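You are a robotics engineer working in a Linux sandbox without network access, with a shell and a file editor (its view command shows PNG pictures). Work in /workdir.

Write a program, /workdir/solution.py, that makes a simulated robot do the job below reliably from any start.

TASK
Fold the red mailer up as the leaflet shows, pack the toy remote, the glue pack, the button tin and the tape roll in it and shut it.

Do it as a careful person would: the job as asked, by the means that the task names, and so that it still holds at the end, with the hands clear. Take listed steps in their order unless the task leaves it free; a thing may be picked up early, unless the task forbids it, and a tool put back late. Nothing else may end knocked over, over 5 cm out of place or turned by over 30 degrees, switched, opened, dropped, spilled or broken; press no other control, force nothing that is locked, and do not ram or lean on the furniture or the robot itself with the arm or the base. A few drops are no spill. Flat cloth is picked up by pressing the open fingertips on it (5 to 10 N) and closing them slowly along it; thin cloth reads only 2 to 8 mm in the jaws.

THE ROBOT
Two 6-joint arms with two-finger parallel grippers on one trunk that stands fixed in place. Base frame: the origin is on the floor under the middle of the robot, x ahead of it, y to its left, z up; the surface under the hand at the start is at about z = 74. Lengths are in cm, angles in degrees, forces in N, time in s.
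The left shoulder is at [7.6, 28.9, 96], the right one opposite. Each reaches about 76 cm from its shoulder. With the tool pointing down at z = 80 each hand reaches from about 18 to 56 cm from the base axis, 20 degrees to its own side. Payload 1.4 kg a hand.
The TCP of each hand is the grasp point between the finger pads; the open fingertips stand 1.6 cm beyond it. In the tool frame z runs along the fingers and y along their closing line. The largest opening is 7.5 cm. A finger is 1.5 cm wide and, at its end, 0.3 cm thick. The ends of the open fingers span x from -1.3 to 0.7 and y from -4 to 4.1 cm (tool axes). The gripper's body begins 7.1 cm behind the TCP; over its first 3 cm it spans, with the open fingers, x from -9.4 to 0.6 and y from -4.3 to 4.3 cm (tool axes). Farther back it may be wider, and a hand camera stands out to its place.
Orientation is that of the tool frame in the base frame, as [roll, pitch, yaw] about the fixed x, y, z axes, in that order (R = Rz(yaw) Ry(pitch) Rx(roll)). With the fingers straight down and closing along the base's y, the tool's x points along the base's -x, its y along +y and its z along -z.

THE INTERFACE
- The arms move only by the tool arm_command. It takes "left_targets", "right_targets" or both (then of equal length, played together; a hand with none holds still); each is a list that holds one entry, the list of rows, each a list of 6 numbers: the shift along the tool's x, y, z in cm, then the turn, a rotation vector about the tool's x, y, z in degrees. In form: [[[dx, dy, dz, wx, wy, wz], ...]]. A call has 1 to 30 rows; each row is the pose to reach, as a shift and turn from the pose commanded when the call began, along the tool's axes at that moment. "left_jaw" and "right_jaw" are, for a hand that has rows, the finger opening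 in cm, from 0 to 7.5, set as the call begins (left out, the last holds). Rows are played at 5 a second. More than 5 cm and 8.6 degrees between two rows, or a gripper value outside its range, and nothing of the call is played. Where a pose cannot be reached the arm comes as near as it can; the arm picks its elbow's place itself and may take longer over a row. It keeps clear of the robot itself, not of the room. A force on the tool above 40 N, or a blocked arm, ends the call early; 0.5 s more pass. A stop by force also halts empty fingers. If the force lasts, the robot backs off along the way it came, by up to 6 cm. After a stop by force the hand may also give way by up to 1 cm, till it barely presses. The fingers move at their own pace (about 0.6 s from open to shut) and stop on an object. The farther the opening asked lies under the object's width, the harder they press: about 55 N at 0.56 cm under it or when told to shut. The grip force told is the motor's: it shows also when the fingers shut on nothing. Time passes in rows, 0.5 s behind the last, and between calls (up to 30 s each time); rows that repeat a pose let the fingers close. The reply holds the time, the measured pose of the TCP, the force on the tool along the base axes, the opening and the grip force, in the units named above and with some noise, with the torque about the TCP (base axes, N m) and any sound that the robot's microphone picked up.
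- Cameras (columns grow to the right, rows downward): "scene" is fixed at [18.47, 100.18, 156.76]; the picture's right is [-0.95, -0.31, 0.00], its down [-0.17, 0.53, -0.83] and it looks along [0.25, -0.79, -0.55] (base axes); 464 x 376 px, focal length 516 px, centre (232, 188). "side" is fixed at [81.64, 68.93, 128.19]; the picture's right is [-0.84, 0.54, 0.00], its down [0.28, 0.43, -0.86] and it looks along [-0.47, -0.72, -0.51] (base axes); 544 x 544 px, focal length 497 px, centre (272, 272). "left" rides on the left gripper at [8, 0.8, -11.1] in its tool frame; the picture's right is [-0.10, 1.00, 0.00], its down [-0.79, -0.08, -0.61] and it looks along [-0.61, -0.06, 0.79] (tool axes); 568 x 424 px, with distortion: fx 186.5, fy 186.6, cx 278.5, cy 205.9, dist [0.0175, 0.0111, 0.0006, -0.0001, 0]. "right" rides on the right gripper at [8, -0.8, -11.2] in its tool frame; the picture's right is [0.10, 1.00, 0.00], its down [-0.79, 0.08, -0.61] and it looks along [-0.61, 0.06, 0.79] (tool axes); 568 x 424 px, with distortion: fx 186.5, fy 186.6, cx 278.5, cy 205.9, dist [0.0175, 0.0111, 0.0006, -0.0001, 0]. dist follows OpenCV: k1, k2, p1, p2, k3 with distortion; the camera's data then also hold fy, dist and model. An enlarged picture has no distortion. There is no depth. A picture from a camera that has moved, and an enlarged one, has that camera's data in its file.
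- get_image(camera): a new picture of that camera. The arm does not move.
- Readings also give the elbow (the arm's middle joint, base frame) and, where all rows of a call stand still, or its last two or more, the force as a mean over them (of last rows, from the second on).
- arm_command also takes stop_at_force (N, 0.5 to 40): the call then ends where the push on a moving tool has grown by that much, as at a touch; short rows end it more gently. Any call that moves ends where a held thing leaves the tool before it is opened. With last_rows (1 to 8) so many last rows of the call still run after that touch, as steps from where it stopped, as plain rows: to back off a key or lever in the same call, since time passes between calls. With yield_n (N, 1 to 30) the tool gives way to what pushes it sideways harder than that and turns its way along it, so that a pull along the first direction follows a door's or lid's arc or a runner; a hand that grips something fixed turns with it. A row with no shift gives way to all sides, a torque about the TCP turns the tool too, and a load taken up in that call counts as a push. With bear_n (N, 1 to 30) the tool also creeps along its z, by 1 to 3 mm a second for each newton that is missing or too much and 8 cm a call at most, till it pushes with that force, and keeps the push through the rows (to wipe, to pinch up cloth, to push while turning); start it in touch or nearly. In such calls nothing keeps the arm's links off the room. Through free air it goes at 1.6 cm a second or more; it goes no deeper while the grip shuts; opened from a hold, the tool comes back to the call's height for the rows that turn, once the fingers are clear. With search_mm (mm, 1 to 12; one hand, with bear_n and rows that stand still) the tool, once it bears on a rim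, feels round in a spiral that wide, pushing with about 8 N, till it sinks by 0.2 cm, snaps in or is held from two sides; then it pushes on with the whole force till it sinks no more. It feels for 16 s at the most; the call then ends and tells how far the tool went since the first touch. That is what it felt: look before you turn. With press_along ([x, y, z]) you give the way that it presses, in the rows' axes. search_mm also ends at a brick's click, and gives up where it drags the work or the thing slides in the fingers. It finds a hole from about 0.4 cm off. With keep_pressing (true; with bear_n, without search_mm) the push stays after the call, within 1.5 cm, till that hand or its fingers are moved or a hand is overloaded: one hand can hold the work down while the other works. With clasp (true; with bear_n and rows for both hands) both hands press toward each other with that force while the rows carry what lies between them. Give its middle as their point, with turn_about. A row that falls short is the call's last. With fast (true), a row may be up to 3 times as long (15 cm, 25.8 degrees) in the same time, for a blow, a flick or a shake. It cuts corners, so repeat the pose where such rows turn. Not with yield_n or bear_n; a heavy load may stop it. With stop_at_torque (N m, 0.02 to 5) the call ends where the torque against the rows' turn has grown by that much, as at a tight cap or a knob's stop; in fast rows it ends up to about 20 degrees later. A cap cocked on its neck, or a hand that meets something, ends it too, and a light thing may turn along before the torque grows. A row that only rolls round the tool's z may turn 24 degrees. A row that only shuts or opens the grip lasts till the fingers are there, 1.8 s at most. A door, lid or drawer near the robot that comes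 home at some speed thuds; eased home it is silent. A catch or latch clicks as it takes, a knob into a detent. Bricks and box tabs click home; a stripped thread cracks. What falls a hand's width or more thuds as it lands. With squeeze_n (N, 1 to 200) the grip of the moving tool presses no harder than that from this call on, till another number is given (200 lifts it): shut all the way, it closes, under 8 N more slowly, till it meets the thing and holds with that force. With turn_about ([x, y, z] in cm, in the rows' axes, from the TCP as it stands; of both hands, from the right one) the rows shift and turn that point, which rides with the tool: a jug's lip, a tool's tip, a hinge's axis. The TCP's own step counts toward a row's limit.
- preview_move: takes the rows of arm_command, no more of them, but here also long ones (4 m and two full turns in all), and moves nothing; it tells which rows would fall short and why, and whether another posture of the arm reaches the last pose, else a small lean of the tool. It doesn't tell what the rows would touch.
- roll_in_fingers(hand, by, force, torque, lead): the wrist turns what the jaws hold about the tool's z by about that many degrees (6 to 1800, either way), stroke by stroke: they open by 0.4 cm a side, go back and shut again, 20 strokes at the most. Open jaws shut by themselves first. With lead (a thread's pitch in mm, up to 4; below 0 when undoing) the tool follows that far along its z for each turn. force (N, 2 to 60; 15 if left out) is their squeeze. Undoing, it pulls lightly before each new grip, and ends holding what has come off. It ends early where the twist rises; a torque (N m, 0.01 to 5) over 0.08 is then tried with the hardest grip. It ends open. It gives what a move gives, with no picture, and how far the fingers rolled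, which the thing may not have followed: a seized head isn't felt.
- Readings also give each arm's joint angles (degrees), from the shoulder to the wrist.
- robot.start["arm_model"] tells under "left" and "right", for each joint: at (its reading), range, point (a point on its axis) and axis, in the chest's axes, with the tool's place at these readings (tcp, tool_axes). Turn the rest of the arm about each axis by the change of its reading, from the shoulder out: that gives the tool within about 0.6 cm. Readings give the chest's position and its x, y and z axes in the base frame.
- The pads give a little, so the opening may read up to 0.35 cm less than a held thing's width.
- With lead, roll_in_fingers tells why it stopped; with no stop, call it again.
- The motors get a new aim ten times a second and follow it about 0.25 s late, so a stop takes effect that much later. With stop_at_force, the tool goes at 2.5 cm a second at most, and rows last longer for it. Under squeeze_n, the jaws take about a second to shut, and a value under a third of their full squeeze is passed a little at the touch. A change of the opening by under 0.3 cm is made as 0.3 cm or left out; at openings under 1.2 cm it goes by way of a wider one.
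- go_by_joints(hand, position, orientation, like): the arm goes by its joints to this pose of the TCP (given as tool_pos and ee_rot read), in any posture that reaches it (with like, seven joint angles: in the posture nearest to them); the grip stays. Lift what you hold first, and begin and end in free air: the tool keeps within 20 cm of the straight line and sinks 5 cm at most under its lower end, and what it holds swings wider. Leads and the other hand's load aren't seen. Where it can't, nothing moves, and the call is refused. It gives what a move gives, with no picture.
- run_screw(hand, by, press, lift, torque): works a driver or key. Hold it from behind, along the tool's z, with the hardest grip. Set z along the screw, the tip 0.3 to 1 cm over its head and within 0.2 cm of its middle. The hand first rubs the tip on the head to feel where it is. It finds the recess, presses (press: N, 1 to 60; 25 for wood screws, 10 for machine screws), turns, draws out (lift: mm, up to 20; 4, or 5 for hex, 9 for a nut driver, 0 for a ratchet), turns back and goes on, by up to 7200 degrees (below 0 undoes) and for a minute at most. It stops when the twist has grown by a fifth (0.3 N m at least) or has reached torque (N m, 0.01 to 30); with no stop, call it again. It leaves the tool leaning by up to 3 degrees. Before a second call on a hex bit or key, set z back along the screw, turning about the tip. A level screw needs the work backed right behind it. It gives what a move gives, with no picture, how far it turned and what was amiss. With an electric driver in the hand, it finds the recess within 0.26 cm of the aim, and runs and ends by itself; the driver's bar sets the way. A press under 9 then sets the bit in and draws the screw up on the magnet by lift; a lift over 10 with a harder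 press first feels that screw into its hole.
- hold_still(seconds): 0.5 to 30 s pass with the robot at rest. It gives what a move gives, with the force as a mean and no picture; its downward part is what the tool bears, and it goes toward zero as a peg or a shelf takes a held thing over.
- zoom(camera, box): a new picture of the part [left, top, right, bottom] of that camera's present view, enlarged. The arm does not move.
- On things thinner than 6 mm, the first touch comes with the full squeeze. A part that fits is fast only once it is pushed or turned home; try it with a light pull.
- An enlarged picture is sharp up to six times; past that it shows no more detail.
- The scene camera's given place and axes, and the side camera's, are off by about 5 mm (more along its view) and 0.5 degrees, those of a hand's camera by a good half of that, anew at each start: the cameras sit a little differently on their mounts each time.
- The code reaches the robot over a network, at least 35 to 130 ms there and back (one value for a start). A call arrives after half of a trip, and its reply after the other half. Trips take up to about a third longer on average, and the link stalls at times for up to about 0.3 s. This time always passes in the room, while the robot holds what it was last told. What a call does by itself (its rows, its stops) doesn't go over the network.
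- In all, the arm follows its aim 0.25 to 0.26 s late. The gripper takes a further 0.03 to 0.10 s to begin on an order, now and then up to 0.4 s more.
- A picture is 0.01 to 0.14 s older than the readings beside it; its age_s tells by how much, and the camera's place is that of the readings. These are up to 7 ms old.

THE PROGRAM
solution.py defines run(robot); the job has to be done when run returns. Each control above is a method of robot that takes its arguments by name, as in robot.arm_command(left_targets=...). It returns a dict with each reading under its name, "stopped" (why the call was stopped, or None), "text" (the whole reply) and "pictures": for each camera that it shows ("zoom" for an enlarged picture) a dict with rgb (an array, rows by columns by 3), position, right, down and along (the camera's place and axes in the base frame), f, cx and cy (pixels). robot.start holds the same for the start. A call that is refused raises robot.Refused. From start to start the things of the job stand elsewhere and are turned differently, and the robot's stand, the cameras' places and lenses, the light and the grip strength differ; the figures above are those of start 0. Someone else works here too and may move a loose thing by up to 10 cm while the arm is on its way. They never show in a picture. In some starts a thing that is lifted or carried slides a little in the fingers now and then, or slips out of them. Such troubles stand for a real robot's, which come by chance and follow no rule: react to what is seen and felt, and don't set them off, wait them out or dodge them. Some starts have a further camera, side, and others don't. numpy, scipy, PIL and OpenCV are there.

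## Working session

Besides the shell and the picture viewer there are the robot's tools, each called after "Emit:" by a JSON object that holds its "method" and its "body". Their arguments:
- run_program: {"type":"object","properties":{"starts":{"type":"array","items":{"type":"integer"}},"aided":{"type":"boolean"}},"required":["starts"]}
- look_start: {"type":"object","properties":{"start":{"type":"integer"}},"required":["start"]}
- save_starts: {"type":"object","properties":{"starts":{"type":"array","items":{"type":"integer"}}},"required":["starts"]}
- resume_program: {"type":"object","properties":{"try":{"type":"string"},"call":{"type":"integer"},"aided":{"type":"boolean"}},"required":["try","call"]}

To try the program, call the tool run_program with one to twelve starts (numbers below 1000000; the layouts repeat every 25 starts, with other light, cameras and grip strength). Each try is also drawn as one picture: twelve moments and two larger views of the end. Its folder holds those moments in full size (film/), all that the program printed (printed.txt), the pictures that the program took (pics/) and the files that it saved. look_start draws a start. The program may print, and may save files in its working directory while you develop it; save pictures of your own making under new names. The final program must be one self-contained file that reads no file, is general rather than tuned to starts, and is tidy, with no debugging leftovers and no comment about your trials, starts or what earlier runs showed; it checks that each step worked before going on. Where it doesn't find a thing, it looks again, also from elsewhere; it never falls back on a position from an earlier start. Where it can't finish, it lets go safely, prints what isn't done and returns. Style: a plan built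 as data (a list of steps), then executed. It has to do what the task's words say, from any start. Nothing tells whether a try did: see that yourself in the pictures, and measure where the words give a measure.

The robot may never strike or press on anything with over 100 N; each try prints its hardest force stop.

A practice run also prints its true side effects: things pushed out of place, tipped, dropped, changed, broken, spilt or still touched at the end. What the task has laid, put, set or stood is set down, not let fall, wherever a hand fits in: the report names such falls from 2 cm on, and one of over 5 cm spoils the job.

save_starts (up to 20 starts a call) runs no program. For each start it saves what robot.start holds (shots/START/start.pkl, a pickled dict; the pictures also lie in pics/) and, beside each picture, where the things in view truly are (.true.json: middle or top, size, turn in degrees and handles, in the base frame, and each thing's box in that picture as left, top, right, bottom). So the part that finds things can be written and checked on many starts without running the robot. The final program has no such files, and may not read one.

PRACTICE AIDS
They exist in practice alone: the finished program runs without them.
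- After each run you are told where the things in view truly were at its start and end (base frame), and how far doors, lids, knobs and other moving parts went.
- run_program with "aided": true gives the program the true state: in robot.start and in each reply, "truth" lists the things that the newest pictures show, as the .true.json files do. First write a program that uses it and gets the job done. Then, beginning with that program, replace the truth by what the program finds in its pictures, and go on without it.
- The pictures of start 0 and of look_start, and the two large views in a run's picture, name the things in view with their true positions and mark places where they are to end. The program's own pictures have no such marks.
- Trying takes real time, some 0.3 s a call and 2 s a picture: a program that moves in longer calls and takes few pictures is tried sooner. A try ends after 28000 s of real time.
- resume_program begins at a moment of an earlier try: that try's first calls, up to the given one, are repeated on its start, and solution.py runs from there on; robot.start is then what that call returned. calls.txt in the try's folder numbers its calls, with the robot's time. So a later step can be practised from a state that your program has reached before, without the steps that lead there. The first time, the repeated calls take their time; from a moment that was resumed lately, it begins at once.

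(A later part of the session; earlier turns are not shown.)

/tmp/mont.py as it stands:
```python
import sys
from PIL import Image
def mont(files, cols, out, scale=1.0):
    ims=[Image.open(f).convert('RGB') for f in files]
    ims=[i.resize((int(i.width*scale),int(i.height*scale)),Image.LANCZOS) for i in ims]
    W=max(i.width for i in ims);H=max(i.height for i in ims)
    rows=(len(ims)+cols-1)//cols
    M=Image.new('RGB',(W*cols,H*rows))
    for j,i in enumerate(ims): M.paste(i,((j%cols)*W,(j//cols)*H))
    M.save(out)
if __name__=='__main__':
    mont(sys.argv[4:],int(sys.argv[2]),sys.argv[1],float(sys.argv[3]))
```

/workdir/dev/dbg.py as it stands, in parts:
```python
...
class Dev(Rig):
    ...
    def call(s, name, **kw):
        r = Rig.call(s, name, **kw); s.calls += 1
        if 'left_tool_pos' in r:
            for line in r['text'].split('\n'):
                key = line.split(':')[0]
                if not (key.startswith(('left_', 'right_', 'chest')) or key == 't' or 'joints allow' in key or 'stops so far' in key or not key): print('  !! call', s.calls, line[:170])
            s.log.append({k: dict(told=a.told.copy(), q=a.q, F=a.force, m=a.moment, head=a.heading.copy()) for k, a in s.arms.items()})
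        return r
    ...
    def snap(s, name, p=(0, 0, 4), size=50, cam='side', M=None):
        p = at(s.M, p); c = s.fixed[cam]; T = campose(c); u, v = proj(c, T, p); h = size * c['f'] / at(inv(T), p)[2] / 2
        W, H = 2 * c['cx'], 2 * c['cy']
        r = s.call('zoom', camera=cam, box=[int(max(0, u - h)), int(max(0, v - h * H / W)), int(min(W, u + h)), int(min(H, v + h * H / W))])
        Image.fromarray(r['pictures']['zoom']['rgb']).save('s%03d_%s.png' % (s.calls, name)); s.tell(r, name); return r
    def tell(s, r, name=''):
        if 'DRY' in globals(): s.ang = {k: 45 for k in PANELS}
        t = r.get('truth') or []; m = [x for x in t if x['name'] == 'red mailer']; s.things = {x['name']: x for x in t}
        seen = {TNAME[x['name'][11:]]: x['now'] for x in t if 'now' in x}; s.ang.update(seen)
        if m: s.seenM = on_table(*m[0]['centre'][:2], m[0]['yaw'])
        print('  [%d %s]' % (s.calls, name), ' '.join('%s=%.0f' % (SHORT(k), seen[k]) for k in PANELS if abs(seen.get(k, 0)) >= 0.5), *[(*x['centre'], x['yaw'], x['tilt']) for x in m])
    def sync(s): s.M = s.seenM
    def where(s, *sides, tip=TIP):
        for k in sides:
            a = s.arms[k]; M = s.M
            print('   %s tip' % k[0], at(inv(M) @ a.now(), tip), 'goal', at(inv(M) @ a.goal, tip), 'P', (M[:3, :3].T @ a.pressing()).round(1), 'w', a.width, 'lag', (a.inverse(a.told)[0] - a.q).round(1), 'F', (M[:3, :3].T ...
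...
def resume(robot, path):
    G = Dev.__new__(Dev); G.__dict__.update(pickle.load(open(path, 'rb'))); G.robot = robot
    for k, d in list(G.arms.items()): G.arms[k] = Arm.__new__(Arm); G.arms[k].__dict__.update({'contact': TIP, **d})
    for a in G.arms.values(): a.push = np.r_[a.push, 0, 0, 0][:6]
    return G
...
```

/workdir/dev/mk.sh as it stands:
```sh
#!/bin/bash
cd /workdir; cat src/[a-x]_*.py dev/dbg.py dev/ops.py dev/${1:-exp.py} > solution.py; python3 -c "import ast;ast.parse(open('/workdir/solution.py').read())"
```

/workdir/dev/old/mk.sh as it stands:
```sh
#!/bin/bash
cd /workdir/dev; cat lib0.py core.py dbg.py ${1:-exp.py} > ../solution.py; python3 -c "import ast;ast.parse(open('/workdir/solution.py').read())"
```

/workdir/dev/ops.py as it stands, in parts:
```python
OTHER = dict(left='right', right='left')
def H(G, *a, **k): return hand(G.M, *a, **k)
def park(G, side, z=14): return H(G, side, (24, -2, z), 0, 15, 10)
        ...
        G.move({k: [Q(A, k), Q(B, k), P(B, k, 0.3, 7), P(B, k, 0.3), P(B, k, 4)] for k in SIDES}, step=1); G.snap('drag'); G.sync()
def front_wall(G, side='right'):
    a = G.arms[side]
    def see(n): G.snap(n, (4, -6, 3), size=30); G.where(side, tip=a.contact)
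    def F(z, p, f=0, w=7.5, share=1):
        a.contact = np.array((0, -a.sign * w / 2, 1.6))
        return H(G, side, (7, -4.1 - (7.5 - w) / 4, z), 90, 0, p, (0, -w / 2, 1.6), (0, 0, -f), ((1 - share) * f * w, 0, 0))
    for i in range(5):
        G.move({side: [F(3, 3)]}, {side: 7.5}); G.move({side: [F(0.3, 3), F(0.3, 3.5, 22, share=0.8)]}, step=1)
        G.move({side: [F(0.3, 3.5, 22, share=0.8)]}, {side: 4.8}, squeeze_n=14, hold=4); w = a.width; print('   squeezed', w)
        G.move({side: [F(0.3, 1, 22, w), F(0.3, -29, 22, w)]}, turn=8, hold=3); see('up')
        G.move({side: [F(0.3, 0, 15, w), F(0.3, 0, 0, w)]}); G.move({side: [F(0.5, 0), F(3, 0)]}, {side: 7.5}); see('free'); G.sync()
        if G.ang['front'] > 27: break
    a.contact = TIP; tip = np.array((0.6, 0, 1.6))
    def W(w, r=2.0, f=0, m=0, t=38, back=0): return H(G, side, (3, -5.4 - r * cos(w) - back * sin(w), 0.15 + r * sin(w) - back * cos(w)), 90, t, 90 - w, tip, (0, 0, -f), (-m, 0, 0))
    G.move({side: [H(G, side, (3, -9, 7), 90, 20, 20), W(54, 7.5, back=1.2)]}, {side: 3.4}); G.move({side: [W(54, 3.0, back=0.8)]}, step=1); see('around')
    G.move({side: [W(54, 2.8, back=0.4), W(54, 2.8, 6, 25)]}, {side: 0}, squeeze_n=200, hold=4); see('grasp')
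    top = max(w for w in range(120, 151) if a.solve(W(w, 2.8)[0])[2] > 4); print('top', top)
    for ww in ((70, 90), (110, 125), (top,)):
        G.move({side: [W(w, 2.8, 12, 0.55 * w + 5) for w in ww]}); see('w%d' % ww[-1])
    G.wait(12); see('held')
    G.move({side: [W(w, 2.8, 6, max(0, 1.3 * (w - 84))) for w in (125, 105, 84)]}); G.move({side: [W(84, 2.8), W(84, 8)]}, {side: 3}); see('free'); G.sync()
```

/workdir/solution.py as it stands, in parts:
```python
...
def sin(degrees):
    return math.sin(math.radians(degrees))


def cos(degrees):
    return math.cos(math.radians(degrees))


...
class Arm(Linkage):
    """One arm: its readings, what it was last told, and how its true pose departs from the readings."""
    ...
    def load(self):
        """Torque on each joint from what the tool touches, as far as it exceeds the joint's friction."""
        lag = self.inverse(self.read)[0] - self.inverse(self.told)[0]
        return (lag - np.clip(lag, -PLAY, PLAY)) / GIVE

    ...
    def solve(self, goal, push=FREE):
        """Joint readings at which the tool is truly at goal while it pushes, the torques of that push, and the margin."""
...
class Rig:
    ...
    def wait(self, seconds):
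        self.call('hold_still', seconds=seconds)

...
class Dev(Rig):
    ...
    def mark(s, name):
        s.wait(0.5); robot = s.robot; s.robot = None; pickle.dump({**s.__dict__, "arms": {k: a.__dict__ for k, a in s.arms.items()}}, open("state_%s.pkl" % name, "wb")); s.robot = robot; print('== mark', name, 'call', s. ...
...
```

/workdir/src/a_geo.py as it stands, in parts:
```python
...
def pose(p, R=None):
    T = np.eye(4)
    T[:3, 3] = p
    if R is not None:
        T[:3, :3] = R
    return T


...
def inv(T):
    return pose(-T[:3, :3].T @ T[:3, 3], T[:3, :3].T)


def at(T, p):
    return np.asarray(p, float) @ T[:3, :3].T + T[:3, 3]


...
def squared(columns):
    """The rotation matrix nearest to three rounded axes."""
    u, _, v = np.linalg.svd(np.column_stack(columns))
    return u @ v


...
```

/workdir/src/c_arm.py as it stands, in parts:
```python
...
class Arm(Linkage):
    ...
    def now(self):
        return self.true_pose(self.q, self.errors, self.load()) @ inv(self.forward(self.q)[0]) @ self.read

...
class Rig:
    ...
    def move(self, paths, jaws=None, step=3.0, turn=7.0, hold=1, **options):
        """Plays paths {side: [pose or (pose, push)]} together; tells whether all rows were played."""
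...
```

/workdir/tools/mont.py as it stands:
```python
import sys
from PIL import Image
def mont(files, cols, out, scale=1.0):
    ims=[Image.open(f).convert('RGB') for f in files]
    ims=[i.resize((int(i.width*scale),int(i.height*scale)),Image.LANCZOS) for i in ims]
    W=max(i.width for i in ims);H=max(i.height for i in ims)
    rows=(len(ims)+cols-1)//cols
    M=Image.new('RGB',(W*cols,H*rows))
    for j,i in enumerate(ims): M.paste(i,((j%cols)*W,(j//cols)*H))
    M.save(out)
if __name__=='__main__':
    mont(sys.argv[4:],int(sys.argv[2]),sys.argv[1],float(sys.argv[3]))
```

View /workdir/runs/026_start9/film.png

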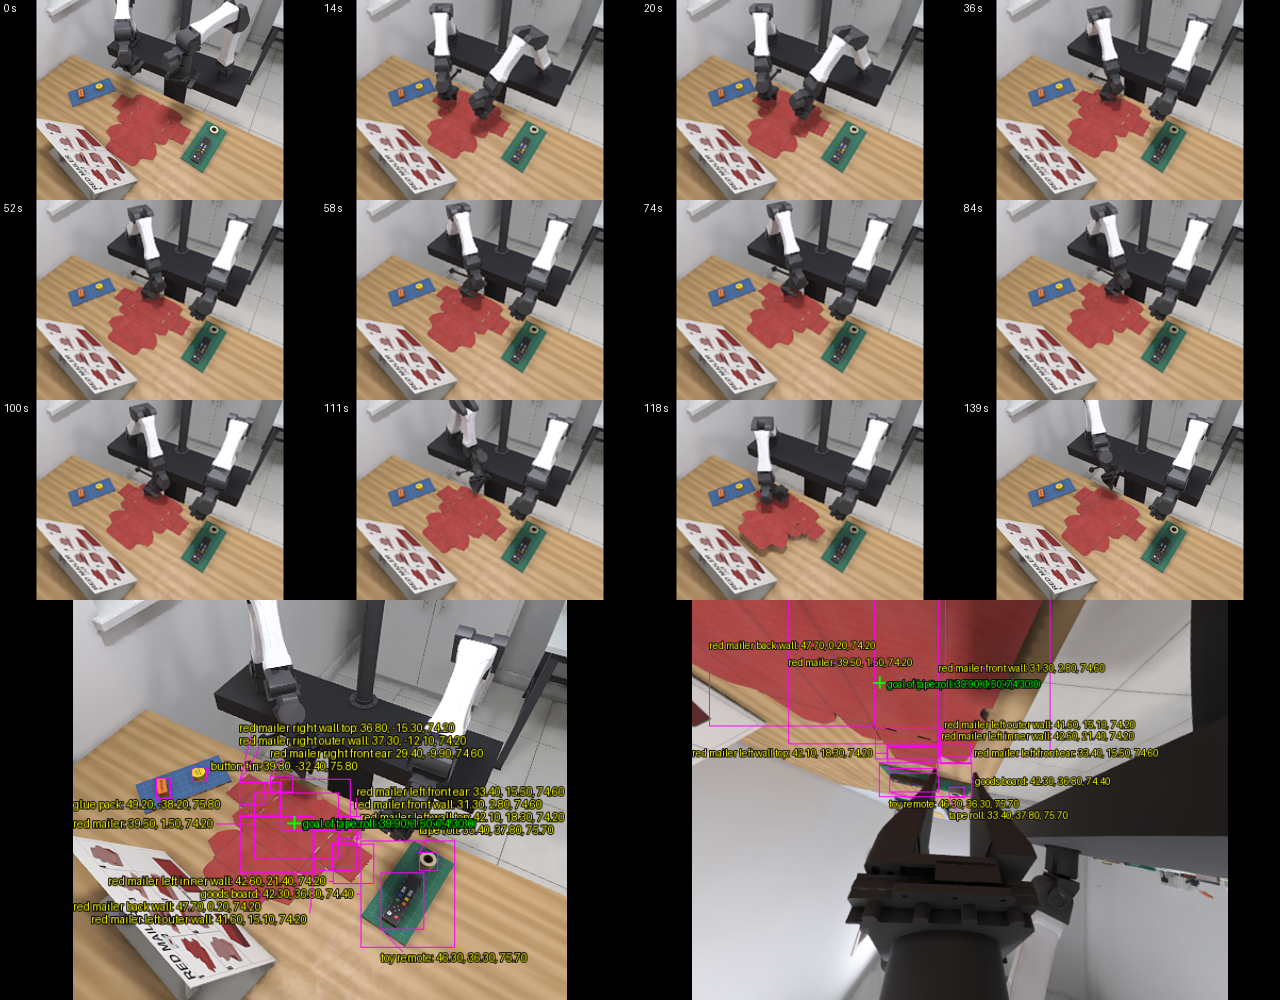

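```bash
cd /workdir; cat >> dev/dbg.py <<'EOF'
def peek(G, cam, name, p, size=12):
    a = G.arms[cam]; s = 1 if cam == 'left' else -1
    C = a.now() @ pose([8, 0.8 * s, -11.15], squared([[-0.1 * s, 1, 0], [-0.79, -0.08 * s, -0.61], [-0.61, -0.06 * s, 0.79]]))
    q = at(inv(C) @ G.M, p); u, v = 278.5 + 186.5 * q[0] / q[2], 206 + 186.5 * q[1] / q[2]; h = size * 186.5 / q[2] / 2
    r = G.call('zoom', camera=cam, box=[int(max(0, u - h)), int(max(0, v - h * .75)), int(min(568, u + h)), int(min(424, v + h * .75))])
    Image.fromarray(r['pictures']['zoom']['rgb']).save('s%03d_%s.png' % (G.calls, name)); G.tell(r, name); return r
EOF
cat > dev/exp.py <<'EOF'
def run(robot):
    G = resume(robot, '/workdir/runs/025_start9/state_drag.pkl'); side = 'right'; a = G.arms[side]
    G.move({'left': [H(G, 'left', (12, -10, 10), 90, 20, 0), H(G, 'left', (9, -10, 3), 90, 35, 0)]}, {'left': 7.5})
    def see(n): peek(G, 'left', n, (7, -8, 1.5), 14); G.where(side, tip=a.contact); print('      outer', at(inv(G.M) @ a.now(), (0, a.width / 2, 1.6)))
    def F(z, p, f=0, w=7.5, share=1):
        a.contact = np.array((0, -a.sign * w / 2, 1.6))
        return H(G, side, (7, -3.9 - (7.5 - w) / 4, z), 90, 0, p, (0, -w / 2, 1.6), (0, 0, -f), ((1 - share) * f * w, 0, 0))
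    for sq in (9, 9):
        G.move({side: [F(3, 3)]}, {side: 7.5}); G.move({side: [F(0.3, 3), F(0.3, 3.5, 22, share=0.75)]}, step=1); see('down')
        G.move({side: [F(0.3, 3.5, 22, share=0.75)]}, {side: 4.8}, squeeze_n=sq, hold=4); w = a.width; see('squeezed')
        for p in (0, -5, -10, -16, -24):
            G.move({side: [F(0.3, p, 22, w)]}); see('p%d' % p)
        G.move({side: [F(0.3, 0, 15, w), F(0.3, 0, 0, w)]}); G.move({side: [F(0.5, 0), F(3, 0)]}, {side: 7.5}); G.snap('free'); G.sync()
EOF
bash dev/mk.sh; python3 dev/dry.py 9 39 2.5 -90 | grep -E "IK|ARMS|Error"
```

```text
  ARMS call 16 gap 3.6 row 6
  ARMS call 17 gap 1.4 row 3
  ARMS call 19 gap 1.5 row 0
  ARMS call 21 gap 1.5 row 0
  ARMS call 23 gap 2.7 row 0
  ARMS call 25 gap 4.0 row 0
  ARMS call 31 gap 1.3 row 3
  ARMS call 32 gap 3.0 row 2
  ARMS call 34 gap 3.5 row 0
  ARMS call 35 gap 1.4 row 3
  ARMS call 37 gap 1.5 row 0
  ARMS call 39 gap 1.5 row 0
  ARMS call 41 gap 2.7 row 0
  ARMS call 43 gap 4.0 row 0
  ARMS call 49 gap 1.3 row 3
  ARMS call 50 gap 3.0 row 2
```

```bash
cd /workdir; sed -i "s/H(G, 'left', (12, -10, 10), 90, 20, 0), H(G, 'left', (9, -10, 3), 90, 35, 0)/H(G, 'left', (16, -10, 10), 90, 20, 0), H(G, 'left', (13, -10, 3), 90, 35, 0)/" dev/exp.py; bash dev/mk.sh; python3 dev/dry.py 9 39 2.5 -90 | grep -E "IK|ARMS|Error" | head
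```

```text
(no output)
```

Emit:
{"method": "resume_program", "body": {"try": "025_start9", "call": 14, "aided": true}}

```text
start 9: the program ran to its end; ended at 72 s after 37 calls; force stops 0; side effects: none; picture: runs/027_start9/film.png
truly, at the start (base frame, cm): red mailer middle [42.2, 4.6, 74.1], turned -92.0 degrees; toy remote middle [46.3, 36.3, 75.7], turned -5.0 degrees; red mailer inside top [42.6, 4.6, 74.3], turned -92.0 degrees; glue pack middle [49.2, -38.2, 75.8], turned -130.0 degrees; button tin middle [39.8, -32.4, 75.8], turned -122.0 degrees; tape roll middle [33.4, 37.8, 75.7], turned 83.0 degrees; red mailer right front ear middle [33.6, -8.0, 74.1], turned to -0.0 degrees (shut 90.0, open 0.0); red mailer right wall top middle [41.7, -12.4, 74.1], turned to 0.0 degrees (shut 90.0, open 0.0); red mailer right outer wall middle [41.8, -9.2, 74.1], turned to -0.0 degrees (shut 90.0, open 0.0); red mailer right inner wall middle [41.5, -15.6, 74.1], turned to 0.0 degrees (shut 90.0, open 0.0); red mailer left front ear middle [34.5, 17.7, 74.1], turned to -0.0 degrees (shut 90.0, open 0.0); red mailer front wall middle [34.0, 4.9, 74.1], turned to -0.0 degrees (shut 90.0, open 0.0); red mailer right back ear middle [50.0, -8.6, 74.1], turned to 0.0 degrees (shut 90.0, open 0.0); red mailer left outer wall middle [42.7, 18.3, 74.1], turned to -0.0 degrees (shut 90.0, open 0.0); red mailer left wall top middle [42.8, 21.6, 74.1], turned to 0.0 degrees (shut 90.0, open 0.0); red mailer left inner wall middle [42.9, 24.7, 74.1], turned to 0.0 degrees (shut 90.0, open 0.0)
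truly, at the end (base frame, cm): red mailer middle [38.5, 2.4, 74.2], turned -92.0 degrees; toy remote middle [46.3, 36.3, 75.7], turned -5.0 degrees; red mailer inside top [38.9, 2.4, 74.3], turned -92.0 degrees; glue pack middle [49.2, -38.2, 75.8], turned -130.0 degrees; button tin middle [39.8, -32.4, 75.8], turned -122.0 degrees; tape roll middle [33.4, 37.8, 75.7], turned 83.0 degrees; red mailer left front ear middle [30.9, 15.5, 74.6], turned to 0.0 degrees (shut 90.0, open 0.0); red mailer right front ear middle [30.0, -10.2, 74.6], turned to 0.0 degrees (shut 90.0, open 0.0); red mailer front wall middle [30.3, 2.7, 74.6], turned to 9.8 degrees (shut 90.0, open 0.0); red mailer left outer wall middle [39.0, 16.1, 74.2], turned to -0.0 degrees (shut 90.0, open 0.0); red mailer right outer wall middle [38.1, -11.3, 74.2], turned to 0.0 degrees (shut 90.0, open 0.0); red mailer left wall top middle [39.1, 19.4, 74.2], turned to 0.0 degrees (shut 90.0, open 0.0); red mailer left inner wall middle [39.2, 22.6, 74.2], turned to 0.0 degrees (shut 90.0, open 0.0); red mailer right wall top middle [38.0, -14.6, 74.2], turned to -0.0 degrees (shut 90.0, open 0.0); red mailer right inner wall middle [37.8, -17.8, 74.2], turned to 0.0 degrees (shut 90.0, open 0.0); red mailer right back ear middle [46.3, -10.7, 74.2], turned to 0.0 degrees (shut 90.0, open 0.0)
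truly, parts that move: red mailer right front ear turns from 90 (shut) to 0 (open) degrees: -0 at the start, -0 to 0.1 on the way, 0 at the end; red mailer right wall top turns from 90 (shut) to 0 (open) degrees: 0 at the start, 0 to 0 on the way, -0 at the end; red mailer right outer wall turns from 90 (shut) to 0 (open) degrees: -0 at the start, -0 to 0.1 on the way, 0 at the end; red mailer right inner wall turns from 90 (shut) to 0 (open) degrees: 0 at the start, 0 to 0 on the way, 0 at the end; red mailer left front ear turns from 90 (shut) to 0 (open) degrees: -0 at the start, -0 to -0 on the way, 0 at the end; red mailer front wall turns from 90 (shut) to 0 (open) degrees: -0 at the start, -0 to 32.3 on the way, 9.8 at the end; red mailer right back ear turns from 90 (shut) to 0 (open) degrees: 0 at the start, 0 to 0 on the way, 0 at the end; red mailer left outer wall turns from 90 (shut) to 0 (open) degrees: -0 at the start, -0 to -0 on the way, -0 at the end
-91.0, 0)
   r tip [ 7.51 -4.21  0.31] goal [ 7.   -3.99  0.3 ] P [  0.3   0.  -24.7] w 7.09 lag [-0.8  6.8  1.8 -3.5 -6.9 -1.9] F [ 0.8 -4.3 24.9]
      outer [  7.5  -11.32   0.86]
  [26 p-10] front=15 (38.9, 2.5, 74.1, -91.0, 0)
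   r tip [ 7.51 -4.26  0.35] goal [ 7.   -3.98  0.3 ] P [  0.3  -0.1 -24.4] w 7.06 lag [-0.9  6.9  1.5 -5.3 -5.7 -2.4] F [ 1.1 -4.6 24.5]
      outer [  7.49 -11.27   1.51]
  [28 p-16] front=23 (38.9, 2.5, 74.1, -91.0, 0)
   r tip [ 7.46 -4.25  0.38] goal [ 7.   -3.98  0.3 ] P [  0.1  -0.2 -24.4] w 6.98 lag [-0.7  6.6  2.  -8.4 -3.8 -2.7] F [ 0.3 -2.5 23.7]
      outer [  7.41 -11.05   2.35]
  [30 p-24] front=6 (38.8, 2.5, 74.1, -91.0, 0)
   r tip [ 7.37 -3.48  0.02] goal [ 7.   -3.98  0.3 ] P [ -0.4  -0.6 -22.7] w 4.79 lag [ -0.1   6.2   2.3 -10.5  -2.   -2.6] F [ 1.1 -0.5 22.4]
      outer [ 7.39 -8.96  2.38]
  [33 free] front=5 (37.7, 2.3, 74.2, -93.0, 0)
  [36 down] front=5 (37.7, 2.3, 74.1, -93.0, 0)
   r tip [ 7.52 -4.37  0.15] goal [ 7.  -3.9  0.3] P [ -0.4   1.6 -19.8] w 7.45 lag [ 0.4  6.4  3.3 -4.3 -4.8  0.9] F [-0.6  2.5 25.9]
      outer [  7.5  -11.84  -0.15]
  [38 squeezed] front=5 (37.5, 2.3, 74.1, -93.0, 0)
   r tip [ 7.48 -4.37  0.17] goal [ 7.  -3.9  0.3] P [ -0.4   1.6 -19.9] w 7.06 lag [ 0.4  6.4  3.4 -4.2 -4.9  0.8] F [ 0.9  1.8 27. ]
      outer [  7.46 -11.64  -0.13]
  [40 p0] front=8 (37.5, 2.3, 74.1, -93.0, 0)
   r tip [ 7.52 -4.25  0.26] goal [ 7.   -4.01  0.3 ] P [  0.5   0.3 -25.2] w 7.06 lag [-0.9  6.4  1.8 -2.5 -8.  -1.7] F [ 1.2 -3.9 23.5]
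      outer [  7.49 -11.31   0.18]
  [42 p-5] front=14 (37.5, 2.3, 74.1, -93.0, 0)
   r tip [ 7.53 -4.28  0.27] goal [ 7.   -4.01  0.3 ] P [  0.3   0.1 -24.5] w 7.02 lag [-0.7  6.5  1.8 -4.2 -6.3 -2. ] F [-0.2 -3.9 23.4]
      outer [  7.49 -11.3    0.85]
  [44 p-10] front=18 (37.6, 2.3, 74.1, -93.0, 0)
   r tip [ 7.55 -4.5   0.28] goal [ 7.   -4.01  0.3 ] P [  0.2   0.2 -24.4] w 6.62 lag [-0.6  6.2  2.2 -6.6 -4.3 -2.5] F [ 2.1 -4.5 25. ]
      outer [  7.48 -11.23   1.54]
  [46 p-16] front=24 (37.6, 2.3, 74.1, -93.0, 0)
   r tip [ 7.56 -4.51  0.31] goal [ 7.   -4.01  0.3 ] P [  0.1   0.  -23.8] w 6.59 lag [-0.7  6.4  1.9 -8.6 -2.7 -3. ] F [ 2.1 -5.1 25.4]
      outer [  7.46 -11.05   2.27]
  [48 p-24] front=32 (37.6, 2.3, 74.1, -93.0, 0)
   r tip [ 7.56 -4.66  0.29] goal [ 7.   -4.01  0.3 ] P [ -0.1   0.1 -22.6] w 6.19 lag [ -0.5   6.3   1.5 -11.7  -0.3  -3.5] F [-0.2 -2.4 23.4]
      outer [  7.46 -10.65   3.11]
  [51 free] front=10 (38.5, 2.4, 74.2, -92.0, 0)
```

```bash
cd /workdir; head -16 runs/027_start9/printed.txt | cut -c1-150; cd runs/027_start9; python3 ../../tools/mont.py /tmp/a.png 3 0.7 s018* s020* s022* s024* s026* s028* s030* s044* s048*
```

```text
  [18 down]  (39.0, 2.5, 74.2, -90.0, 0)
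   r tip [ 7.43 -4.35  0.18] goal [ 7.  -3.9  0.3] P [ -0.3   1.7 -20.2] w 7.49 lag [ 0.4  6.6  3.4 -3.7 -5.4  0.9] F [-1.1  4.3 26.4]
      outer [  7.45 -11.84  -0.13]
  [20 squeezed]  (38.9, 2.5, 74.1, -91.0, 0)
   r tip [ 7.43 -4.39  0.17] goal [ 7.  -3.9  0.3] P [ -0.2   1.6 -20.3] w 7.16 lag [ 0.4  6.6  3.3 -3.7 -5.4  0.8] F [-1.2  1.3 28. ]
      outer [  7.45 -11.72  -0.14]
  [22 p0] front=3 (38.9, 2.5, 74.1, -91.0, 0)
   r tip [ 7.49 -4.18  0.29] goal [ 7.   -3.98  0.3 ] P [  0.3   0.2 -24.9] w 7.13 lag [-0.8  6.6  2.  -2.  -8.2 -1.3] F [ 1.  -4.4 23.9]
      outer [  7.48 -11.32   0.22]
  [24 p-5] front=9 (38.9, 2.5, 74.1, -91.0, 0)
   r tip [ 7.51 -4.21  0.31] goal [ 7.   -3.99  0.3 ] P [  0.3   0.  -24.7] w 7.09 lag [-0.8  6.8  1.8 -3.5 -6.9 -1.9] F [ 0.8 -4.3 24.9]
      outer [  7.5  -11.32   0.86]
  [26 p-10] front=15 (38.9, 2.5, 74.1, -91.0, 0)
   r tip [ 7.51 -4.26  0.35] goal [ 7.   -3.98  0.3 ] P [  0.3  -0.1 -24.4] w 7.06 lag [-0.9  6.9  1.5 -5.3 -5.7 -2.4] F [ 1.1 -4.6 24.5]
      outer [  7.49 -11.27   1.51]
  [28 p-16] front=23 (38.9, 2.5, 74.1, -91.0, 0)
```

View /tmp/a.png

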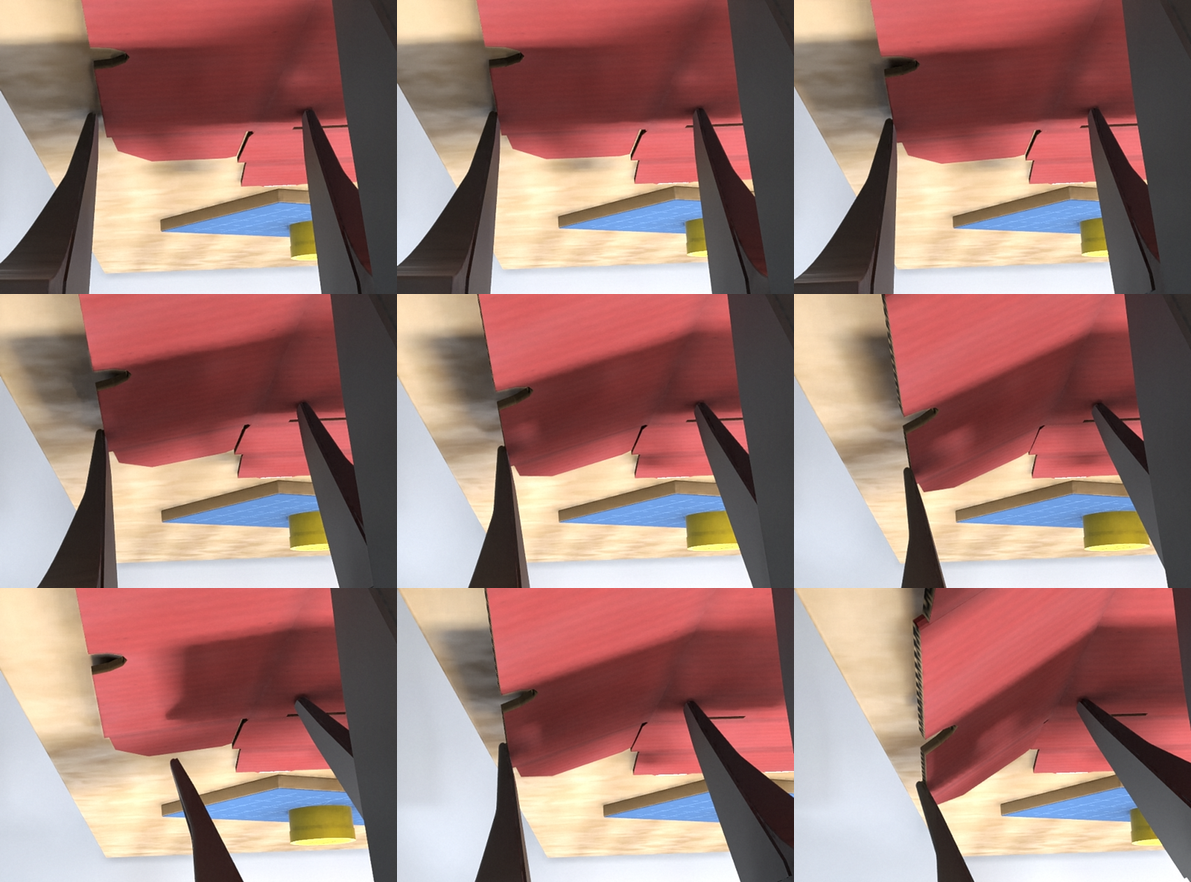

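```bash
cd /workdir; python3 - <<'EOF'
import re
s=open('dev/ops.py').read()
s=s[:s.index('def front_wall')]
s+='''def front_wall(G, side='right', p0=34, t=38):
    o = OTHER[side]; a, b = G.arms[side], G.arms[o]
    def see(n): G.snap(n, (0, -6, 3), size=36); G.where(side, tip=a.contact)
    def F(z, p, f=0, w=7.5, share=1):
        b.contact = np.array((0, -b.sign * w / 2, 1.6))
        return H(G, o, (7.5, -3.95 - (7.5 - w) / 4, z), 90, 0, p, (0, -w / 2, 1.6), (0, 0, -f), ((1 - share) * f * w, 0, 0))
    def S(v, z, p, w): return H(G, side, (5, v, z), 90, t, p, (0.6, w / 2, 1.6))
    def W(w, r, f=0, m=0): return H(G, side, (5, -5.4 - r * cos(w), 0.15 + r * sin(w)), 90, t, 90 - w, (0.6, 0, 1.6), (0, 0, -f), (-m, 0, 0))
    a.contact = np.array((0.6, 0, 1.6))
    G.move({o: [F(8, 3), F(3, 3)], side: [S(-10, 10, 15, 4), S(-12, 5, 20, 4)]}, {o: 7.5, side: 4}); G.move({o: [F(0.3, 3), F(0.3, 3.5, 22, share=0.75)]}, step=1)
    G.move({o: [F(0.3, 3.5, 22, share=0.75)]}, {o: 4.8}, squeeze_n=9, hold=4); w = b.width; print('   squeezed', w)
    G.move({o: [F(0.3, 0, 22, w), F(0.3, -14, 22, w)]}, turn=4); see('nip'); print('   nip', b.width)
    G.move({side: [S(-12, 0.4, 22, 4), S(-9.4, 0.2, p0, 4)]}, step=1); see('under')
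    G.move({side: [S(-9.3, 0.2, p0, 1.8)]}, {side: 1.8}, hold=2); see('touch')
    r = 3.3; w0 = 90 - p0
    G.move({side: [W(w0, r, 3, 35)], o: [F(0.3, -14, 18, w)]}, {side: 0, o: min(7.5, b.width + 0.5)}, squeeze_n=200, step=0.6); see('grasp')
    G.move({o: [F(0.3, -10, 0, w), F(9, -10, 0, w), park(G, o)], side: [W(w0, r, 8, 35)]}); see('alone')
    top = max(w for w in range(120, 151) if a.solve(W(w, r)[0])[2] > 4); print('top', top)
    for ww in ((70, 90), (110, 125), (top,)):
        G.move({side: [W(w, r, 12, 0.55 * w + 5 + 12 * r * cos(w)) for w in ww]}); see('w%d' % ww[-1])
    G.wait(12); see('held')
    G.move({side: [W(w, r, 6, max(0, 1.3 * (w - 84))) for w in (125, 105, 84)]}); G.move({side: [W(84, r), W(84, 8)]}, {side: 3}); see('free'); G.sync()
'''
open('dev/ops.py','w').write(s)
EOF
cat > dev/exp.py <<'EOF'
def run(robot):
    G = resume(robot, '/workdir/runs/025_start9/state_drag.pkl')
    front_wall(G); G.mark('front')
EOF
bash dev/mk.sh; python3 dev/dry.py 9 39 2.5 -90 | grep -E "IK|ARMS|Error|top"; cat dev/dry.py; python3 -c "
import pickle,sys
sys.path.insert(0,'/workdir')
from solution import *
st=pickle.load(open('shots/9/start.pkl','rb')); a=Arm(st,'right'); print(a.wrist,a.roll,a.links,abs(a.links),a.shoulder)"
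```

```text
  ARMS call 15 gap 1.5 row 15
  ARMS call 16 gap 1.6 row 6
  ARMS call 17 gap 2.0 row 0
  ARMS call 18 gap 2.9 row 0
  ARMS call 20 gap 2.7 row 6
  ARMS call 22 gap 2.8 row 0
  ARMS call 24 gap 1.9 row 0
  ARMS call 26 gap 3.0 row 0
top 137
exec(open('/workdir/dev/base.py').read()); exec(open('/workdir/dev/model.py').read())
class Fake:
    class Refused(Exception): pass
    def __init__(s, n):
        s.start = shot(n); s.K = {k: Linkage(s.start, k) for k in SIDES}; s.G = None
        s.T = {k: read_pose(s.start, k) for k in s.K}; s.jaw = {k: 7.5 for k in s.K}; s.t = 0; s.n = 0
    def reply(s):
        r = dict(stopped=None, text='t: 0', t=s.t, pictures={}, truth=[])
        for k in s.K:
            q = s.K[k].inverse(s.T[k])[0]; F = s.K[k].forward(q)[0]; r[k + '_tool_pos'] = F[:3, 3]; r[k + '_ee_rot'] = Rotation.from_matrix(F[:3, :3]).as_euler('xyz', degrees=True)
            r[k + '_joint angles'] = np.insert(q, 2, 0); r[k + '_force'] = [0, 0, 0]; r[k + '_moment'] = [0, 0, 0]; r[k + '_gripper_width'] = s.jaw[k]; r[k + '_finger_force'] = 0
        return r
    def arm_command(s, **kw):
        s.n += 1; T0 = dict(s.T); N = max(len(kw[k + '_targets'][0]) for k in s.K if k + '_targets' in kw); worst = (9,)
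        for i in range(N):
            for k in s.K:
                if k + '_targets' in kw: s.T[k] = T0[k] @ nudge(kw[k + '_targets'][0][i]); s.jaw[k] = kw.get(k + '_jaw', s.jaw[k])
            if i % 3 == 0 or i == N - 1:
                S = {k: parts(s.K[k], s.T[k], s.jaw[k])[0] for k in s.K}; A, B = (np.vstack([P[::3] for P in S[k].values()]) for k in SIDES)
                worst = min(worst, (cKDTree(A).query(B, distance_upper_bound=9)[0].min(), i))
        if worst[0] < 4: print('  ARMS call', s.n, 'gap %.1f row %d' % worst)
        return s.reply()
    def hold_still(s, **kw): s.n += 1; return s.reply()
    def zoom(s, **kw): s.n += 1; return dict(pictures={'zoom': {'rgb': np.zeros((8, 8, 3), np.uint8)}}, truth=[])
    def get_image(s, camera): s.n += 1; return dict(pictures={camera: s.start['pictures'][camera]}, truth=[])
if __name__ == '__main__':
    os.makedirs('/tmp/dry', exist_ok=True); os.chdir('/tmp/dry')
    g = {'DRY': True}; exec(open('/workdir/solution.py').read(), g); F = Fake(int(sys.argv[1]))
    old = g['resume']
    def res(robot, path):
        G = old(robot, path); F.n = G.calls
        for k, a in G.arms.items(): F.T[k] = a.told.copy(); F.jaw[k] = a.jaw
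        return G
    if len(sys.argv) > 2: g['Dev'].sync = lambda s: setattr(s, 'M', on_table(*map(float, sys.argv[2:5])) if s.calls else s.seenM)
    g['resume'] = res; g['run'](F)
[ -4.4    0.01 -16.62] [-0. -0.  1.] [ 8.38+25.03j 25.15 -1.88j  0.01 -7.4j ] [26.4  25.22  7.4 ] (2.002620544174246+95.99j)
```

```bash
cd /workdir; sed -i "s/p0=34, t=38/p0=36, t=44/; s/H(G, o, (7.5, -3.95/H(G, o, (8, -3.95/; s/H(G, side, (5, v, z)/H(G, side, (7, v, z)/; s/H(G, side, (5, -5.4 - r/H(G, side, (7, -5.4 - r/" dev/ops.py; bash dev/mk.sh; python3 dev/dry.py 9 39 2.5 -90 | grep -E "IK|ARMS|Error|top"
```

```text
top 140
```

Emit:
{"method": "resume_program", "body": {"try": "025_start9", "call": 14, "aided": true}}

```text
start 9: the program ran to its end; ended at 74 s after 25 calls; force stops 0; side effects: none; picture: runs/028_start9/film.png
truly, at the start (base frame, cm): red mailer middle [42.2, 4.6, 74.1], turned -92.0 degrees; toy remote middle [46.3, 36.3, 75.7], turned -5.0 degrees; red mailer inside top [42.6, 4.6, 74.3], turned -92.0 degrees; glue pack middle [49.2, -38.2, 75.8], turned -130.0 degrees; button tin middle [39.8, -32.4, 75.8], turned -122.0 degrees; tape roll middle [33.4, 37.8, 75.7], turned 83.0 degrees; red mailer right front ear middle [33.6, -8.0, 74.1], turned to -0.0 degrees (shut 90.0, open 0.0); red mailer right wall top middle [41.7, -12.4, 74.1], turned to 0.0 degrees (shut 90.0, open 0.0); red mailer right outer wall middle [41.8, -9.2, 74.1], turned to -0.0 degrees (shut 90.0, open 0.0); red mailer right inner wall middle [41.5, -15.6, 74.1], turned to 0.0 degrees (shut 90.0, open 0.0); red mailer left front ear middle [34.5, 17.7, 74.1], turned to -0.0 degrees (shut 90.0, open 0.0); red mailer front wall middle [34.0, 4.9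, 74.1], turned to -0.0 degrees (shut 90.0, open 0.0); red mailer right back ear middle [50.0, -8.6, 74.1], turned to 0.0 degrees (shut 90.0, open 0.0); red mailer left outer wall middle [42.7, 18.3, 74.1], turned to -0.0 degrees (shut 90.0, open 0.0); red mailer left wall top middle [42.8, 21.6, 74.1], turned to 0.0 degrees (shut 90.0, open 0.0); red mailer left inner wall middle [42.9, 24.7, 74.1], turned to 0.0 degrees (shut 90.0, open 0.0)
truly, at the end (base frame, cm): red mailer middle [40.8, 2.9, 74.2], turned -84.0 degrees; toy remote middle [46.3, 36.3, 75.7], turned -5.0 degrees; red mailer inside top [41.2, 2.9, 74.3], turned -84.0 degrees; glue pack middle [49.2, -38.2, 75.8], turned -130.0 degrees; button tin middle [39.8, -32.4, 75.8], turned -122.0 degrees; tape roll middle [33.4, 37.8, 75.7], turned 83.0 degrees; red mailer right front ear middle [34.0, -10.7, 74.2], turned to 0.0 degrees (shut 90.0, open 0.0); red mailer front wall middle [32.6, 2.0, 74.2], turned to 0.0 degrees (shut 90.0, open 0.0); red mailer right outer wall middle [42.3, -10.8, 74.2], turned to 0.0 degrees (shut 90.0, open 0.0); red mailer right wall top middle [42.6, -14.0, 74.2], turned to -0.0 degrees (shut 90.0, open 0.0); red mailer left inner wall middle [38.7, 23.0, 74.2], turned to 0.0 degrees (shut 90.0, open 0.0); red mailer left wall top middle [39.0, 19.8, 74.2], turned to 0.0 degrees (shut 90.0, open 0.0); red mailer right inner wall middle [42.9, -17.1, 74.2], turned to -0.0 degrees (shut 90.0, open 0.0); red mailer left outer wall middle [39.3, 16.6, 74.2], turned to 0.0 degrees (shut 90.0, open 0.0); goods board middle [42.3, 36.8, 74.4], turned -97.0 degrees; red mailer right back ear middle [50.3, -9.0, 74.2], turned to 0.0 degrees (shut 90.0, open 0.0)
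truly, parts that move: red mailer right front ear turns from 90 (shut) to 0 (open) degrees: -0 at the start, -0 to -0 on the way, 0 at the end; red mailer right wall top turns from 90 (shut) to 0 (open) degrees: 0 at the start, 0 to 0 on the way, -0 at the end; red mailer right outer wall turns from 90 (shut) to 0 (open) degrees: -0 at the start, -0 to 0.1 on the way, 0 at the end; red mailer right inner wall turns from 90 (shut) to 0 (open) degrees: 0 at the start, 0 to 0 on the way, -0 at the end; red mailer left front ear turns from 90 (shut) to 0 (open) degrees: -0 at the start, -0 to -0 on the way, 0 at the end; red mailer front wall turns from 90 (shut) to 0 (open) degrees: -0 at the start, -0 to -0 on the way, 0 at the end; red mailer right back ear turns from 90 (shut) to 0 (open) degrees: 0 at the start, 0 to 0 on the way, 0 at the end; red mailer left outer wall turns from 90 (shut) to 0 (open) degrees: -0 at the start, -0 to -0 on the way, 0 at the end
   squeezed 6.95
  [19 nip]  (38.7, 2.5, 74.1, -90.0, 0)
   r tip [  7.32 -10.8    4.84] goal [  7.   -10.12   5.68] P [ 4.7 -2.4  7.5] w 4.0 lag [ 0.   0.2  0.4 -0.7  0.6  0.1] F [1.7 0.2 1.8]
   nip 4.9
  [21 under]  (38.7, 2.5, 74.1, -90.0, 0)
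   r tip [  7.82 -11.42   0.61] goal [ 7.   -7.78  1.38] P [-16.9  18.3 -25. ] w 4.0 lag [ 0.2  2.9 -3.4 -1.1  5.8 -2.6] F [ 16.2 -13.   29.6]
  [23 touch]  (39.3, 2.7, 74.2, -87.0, 0)
   r tip [  7.33 -10.08   0.18] goal [ 7.   -8.57  0.73] P [-5.   6.6 -7.6] w 1.8 lag [-0.1  1.4 -0.8 -0.8  2.3  0. ] F [ 2.9 -1.9  7.8]
  [25 grasp]  (39.5, 2.8, 74.1, -86.0, 0)
   r tip [ 8.41 -9.24  0.58] goal [ 7.   -7.34  2.82] P [-0.1  0.2 -1. ] w 0.0 lag [-0.  -1.2 -0.7  1.2 -0.2 -0.1] F [-0.7 -3.  -5. ]
  [27 alone]  (39.5, 2.8, 74.2, -86.0, 0)
   r tip [ 8.89 -9.78 -0.06] goal [ 7.   -7.34  2.82] P [ 1.  -0.9 -3. ] w 0.0 lag [-0.   1.   0.6  4.8 -0.1  1.1] F [-0.7 -1.5  3.7]
top 140
  [29 w90]  (39.3, 2.3, 74.2, -85.0, 0)
   r tip [ 9.85 -9.68  0.11] goal [ 7.   -5.4   3.45] P [ 1.9 -0.4 -2. ] w 0.0 lag [-0.5  1.4 -0.2  2.7  1.5 -0.7] F [-0.6 -3.1  3.9]
  [31 w125]  (41.0, 3.0, 74.2, -84.0, 0)
   r tip [ 8.32 -4.05  0.36] goal [ 7.   -3.51  2.85] P [ 1.1 -0.6 -3.9] w 0.0 lag [-0.4  2.7 -0.2 -0.2  2.4 -1.9] F [ 0.1 -4.6  6.9]
  [33 w140]  (41.0, 3.0, 74.2, -84.0, 0)
   r tip [ 8.26 -3.87  0.39] goal [ 7.   -2.87  2.27] P [-0.5 -0.1 -7.4] w 0.0 lag [-0.2  2.5  0.2 -5.7  3.1 -2.5] F [ 1.2 -6.6 10.6]
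  [35 held]  (41.0, 3.0, 74.2, -84.0, 0)
   r tip [ 8.26 -3.89  0.38] goal [ 7.   -2.87  2.27] P [-0.6 -0.1 -7.8] w 0.0 lag [-0.2  2.4  0.4 -5.9  3.3 -2.3] F [ 1.3 -6.8  8.7]
  [38 free]  (40.8, 2.9, 74.2, -84.0, 0)
   r tip [ 7.18 -5.54  8.51] goal [ 7.   -6.24  8.11] P [-2.  -0.1 -2.3] w 2.99 lag [ 0.8 -0.8 -0.5  0.7 -0.2  0.7] F [ 0.8  0.7 -2.4]
== mark front call 39
```

```bash
cd /workdir/runs/028_start9; python3 ../../tools/mont.py /tmp/a.png 2 1 s019* s021* 
```

```text
(no output)
```

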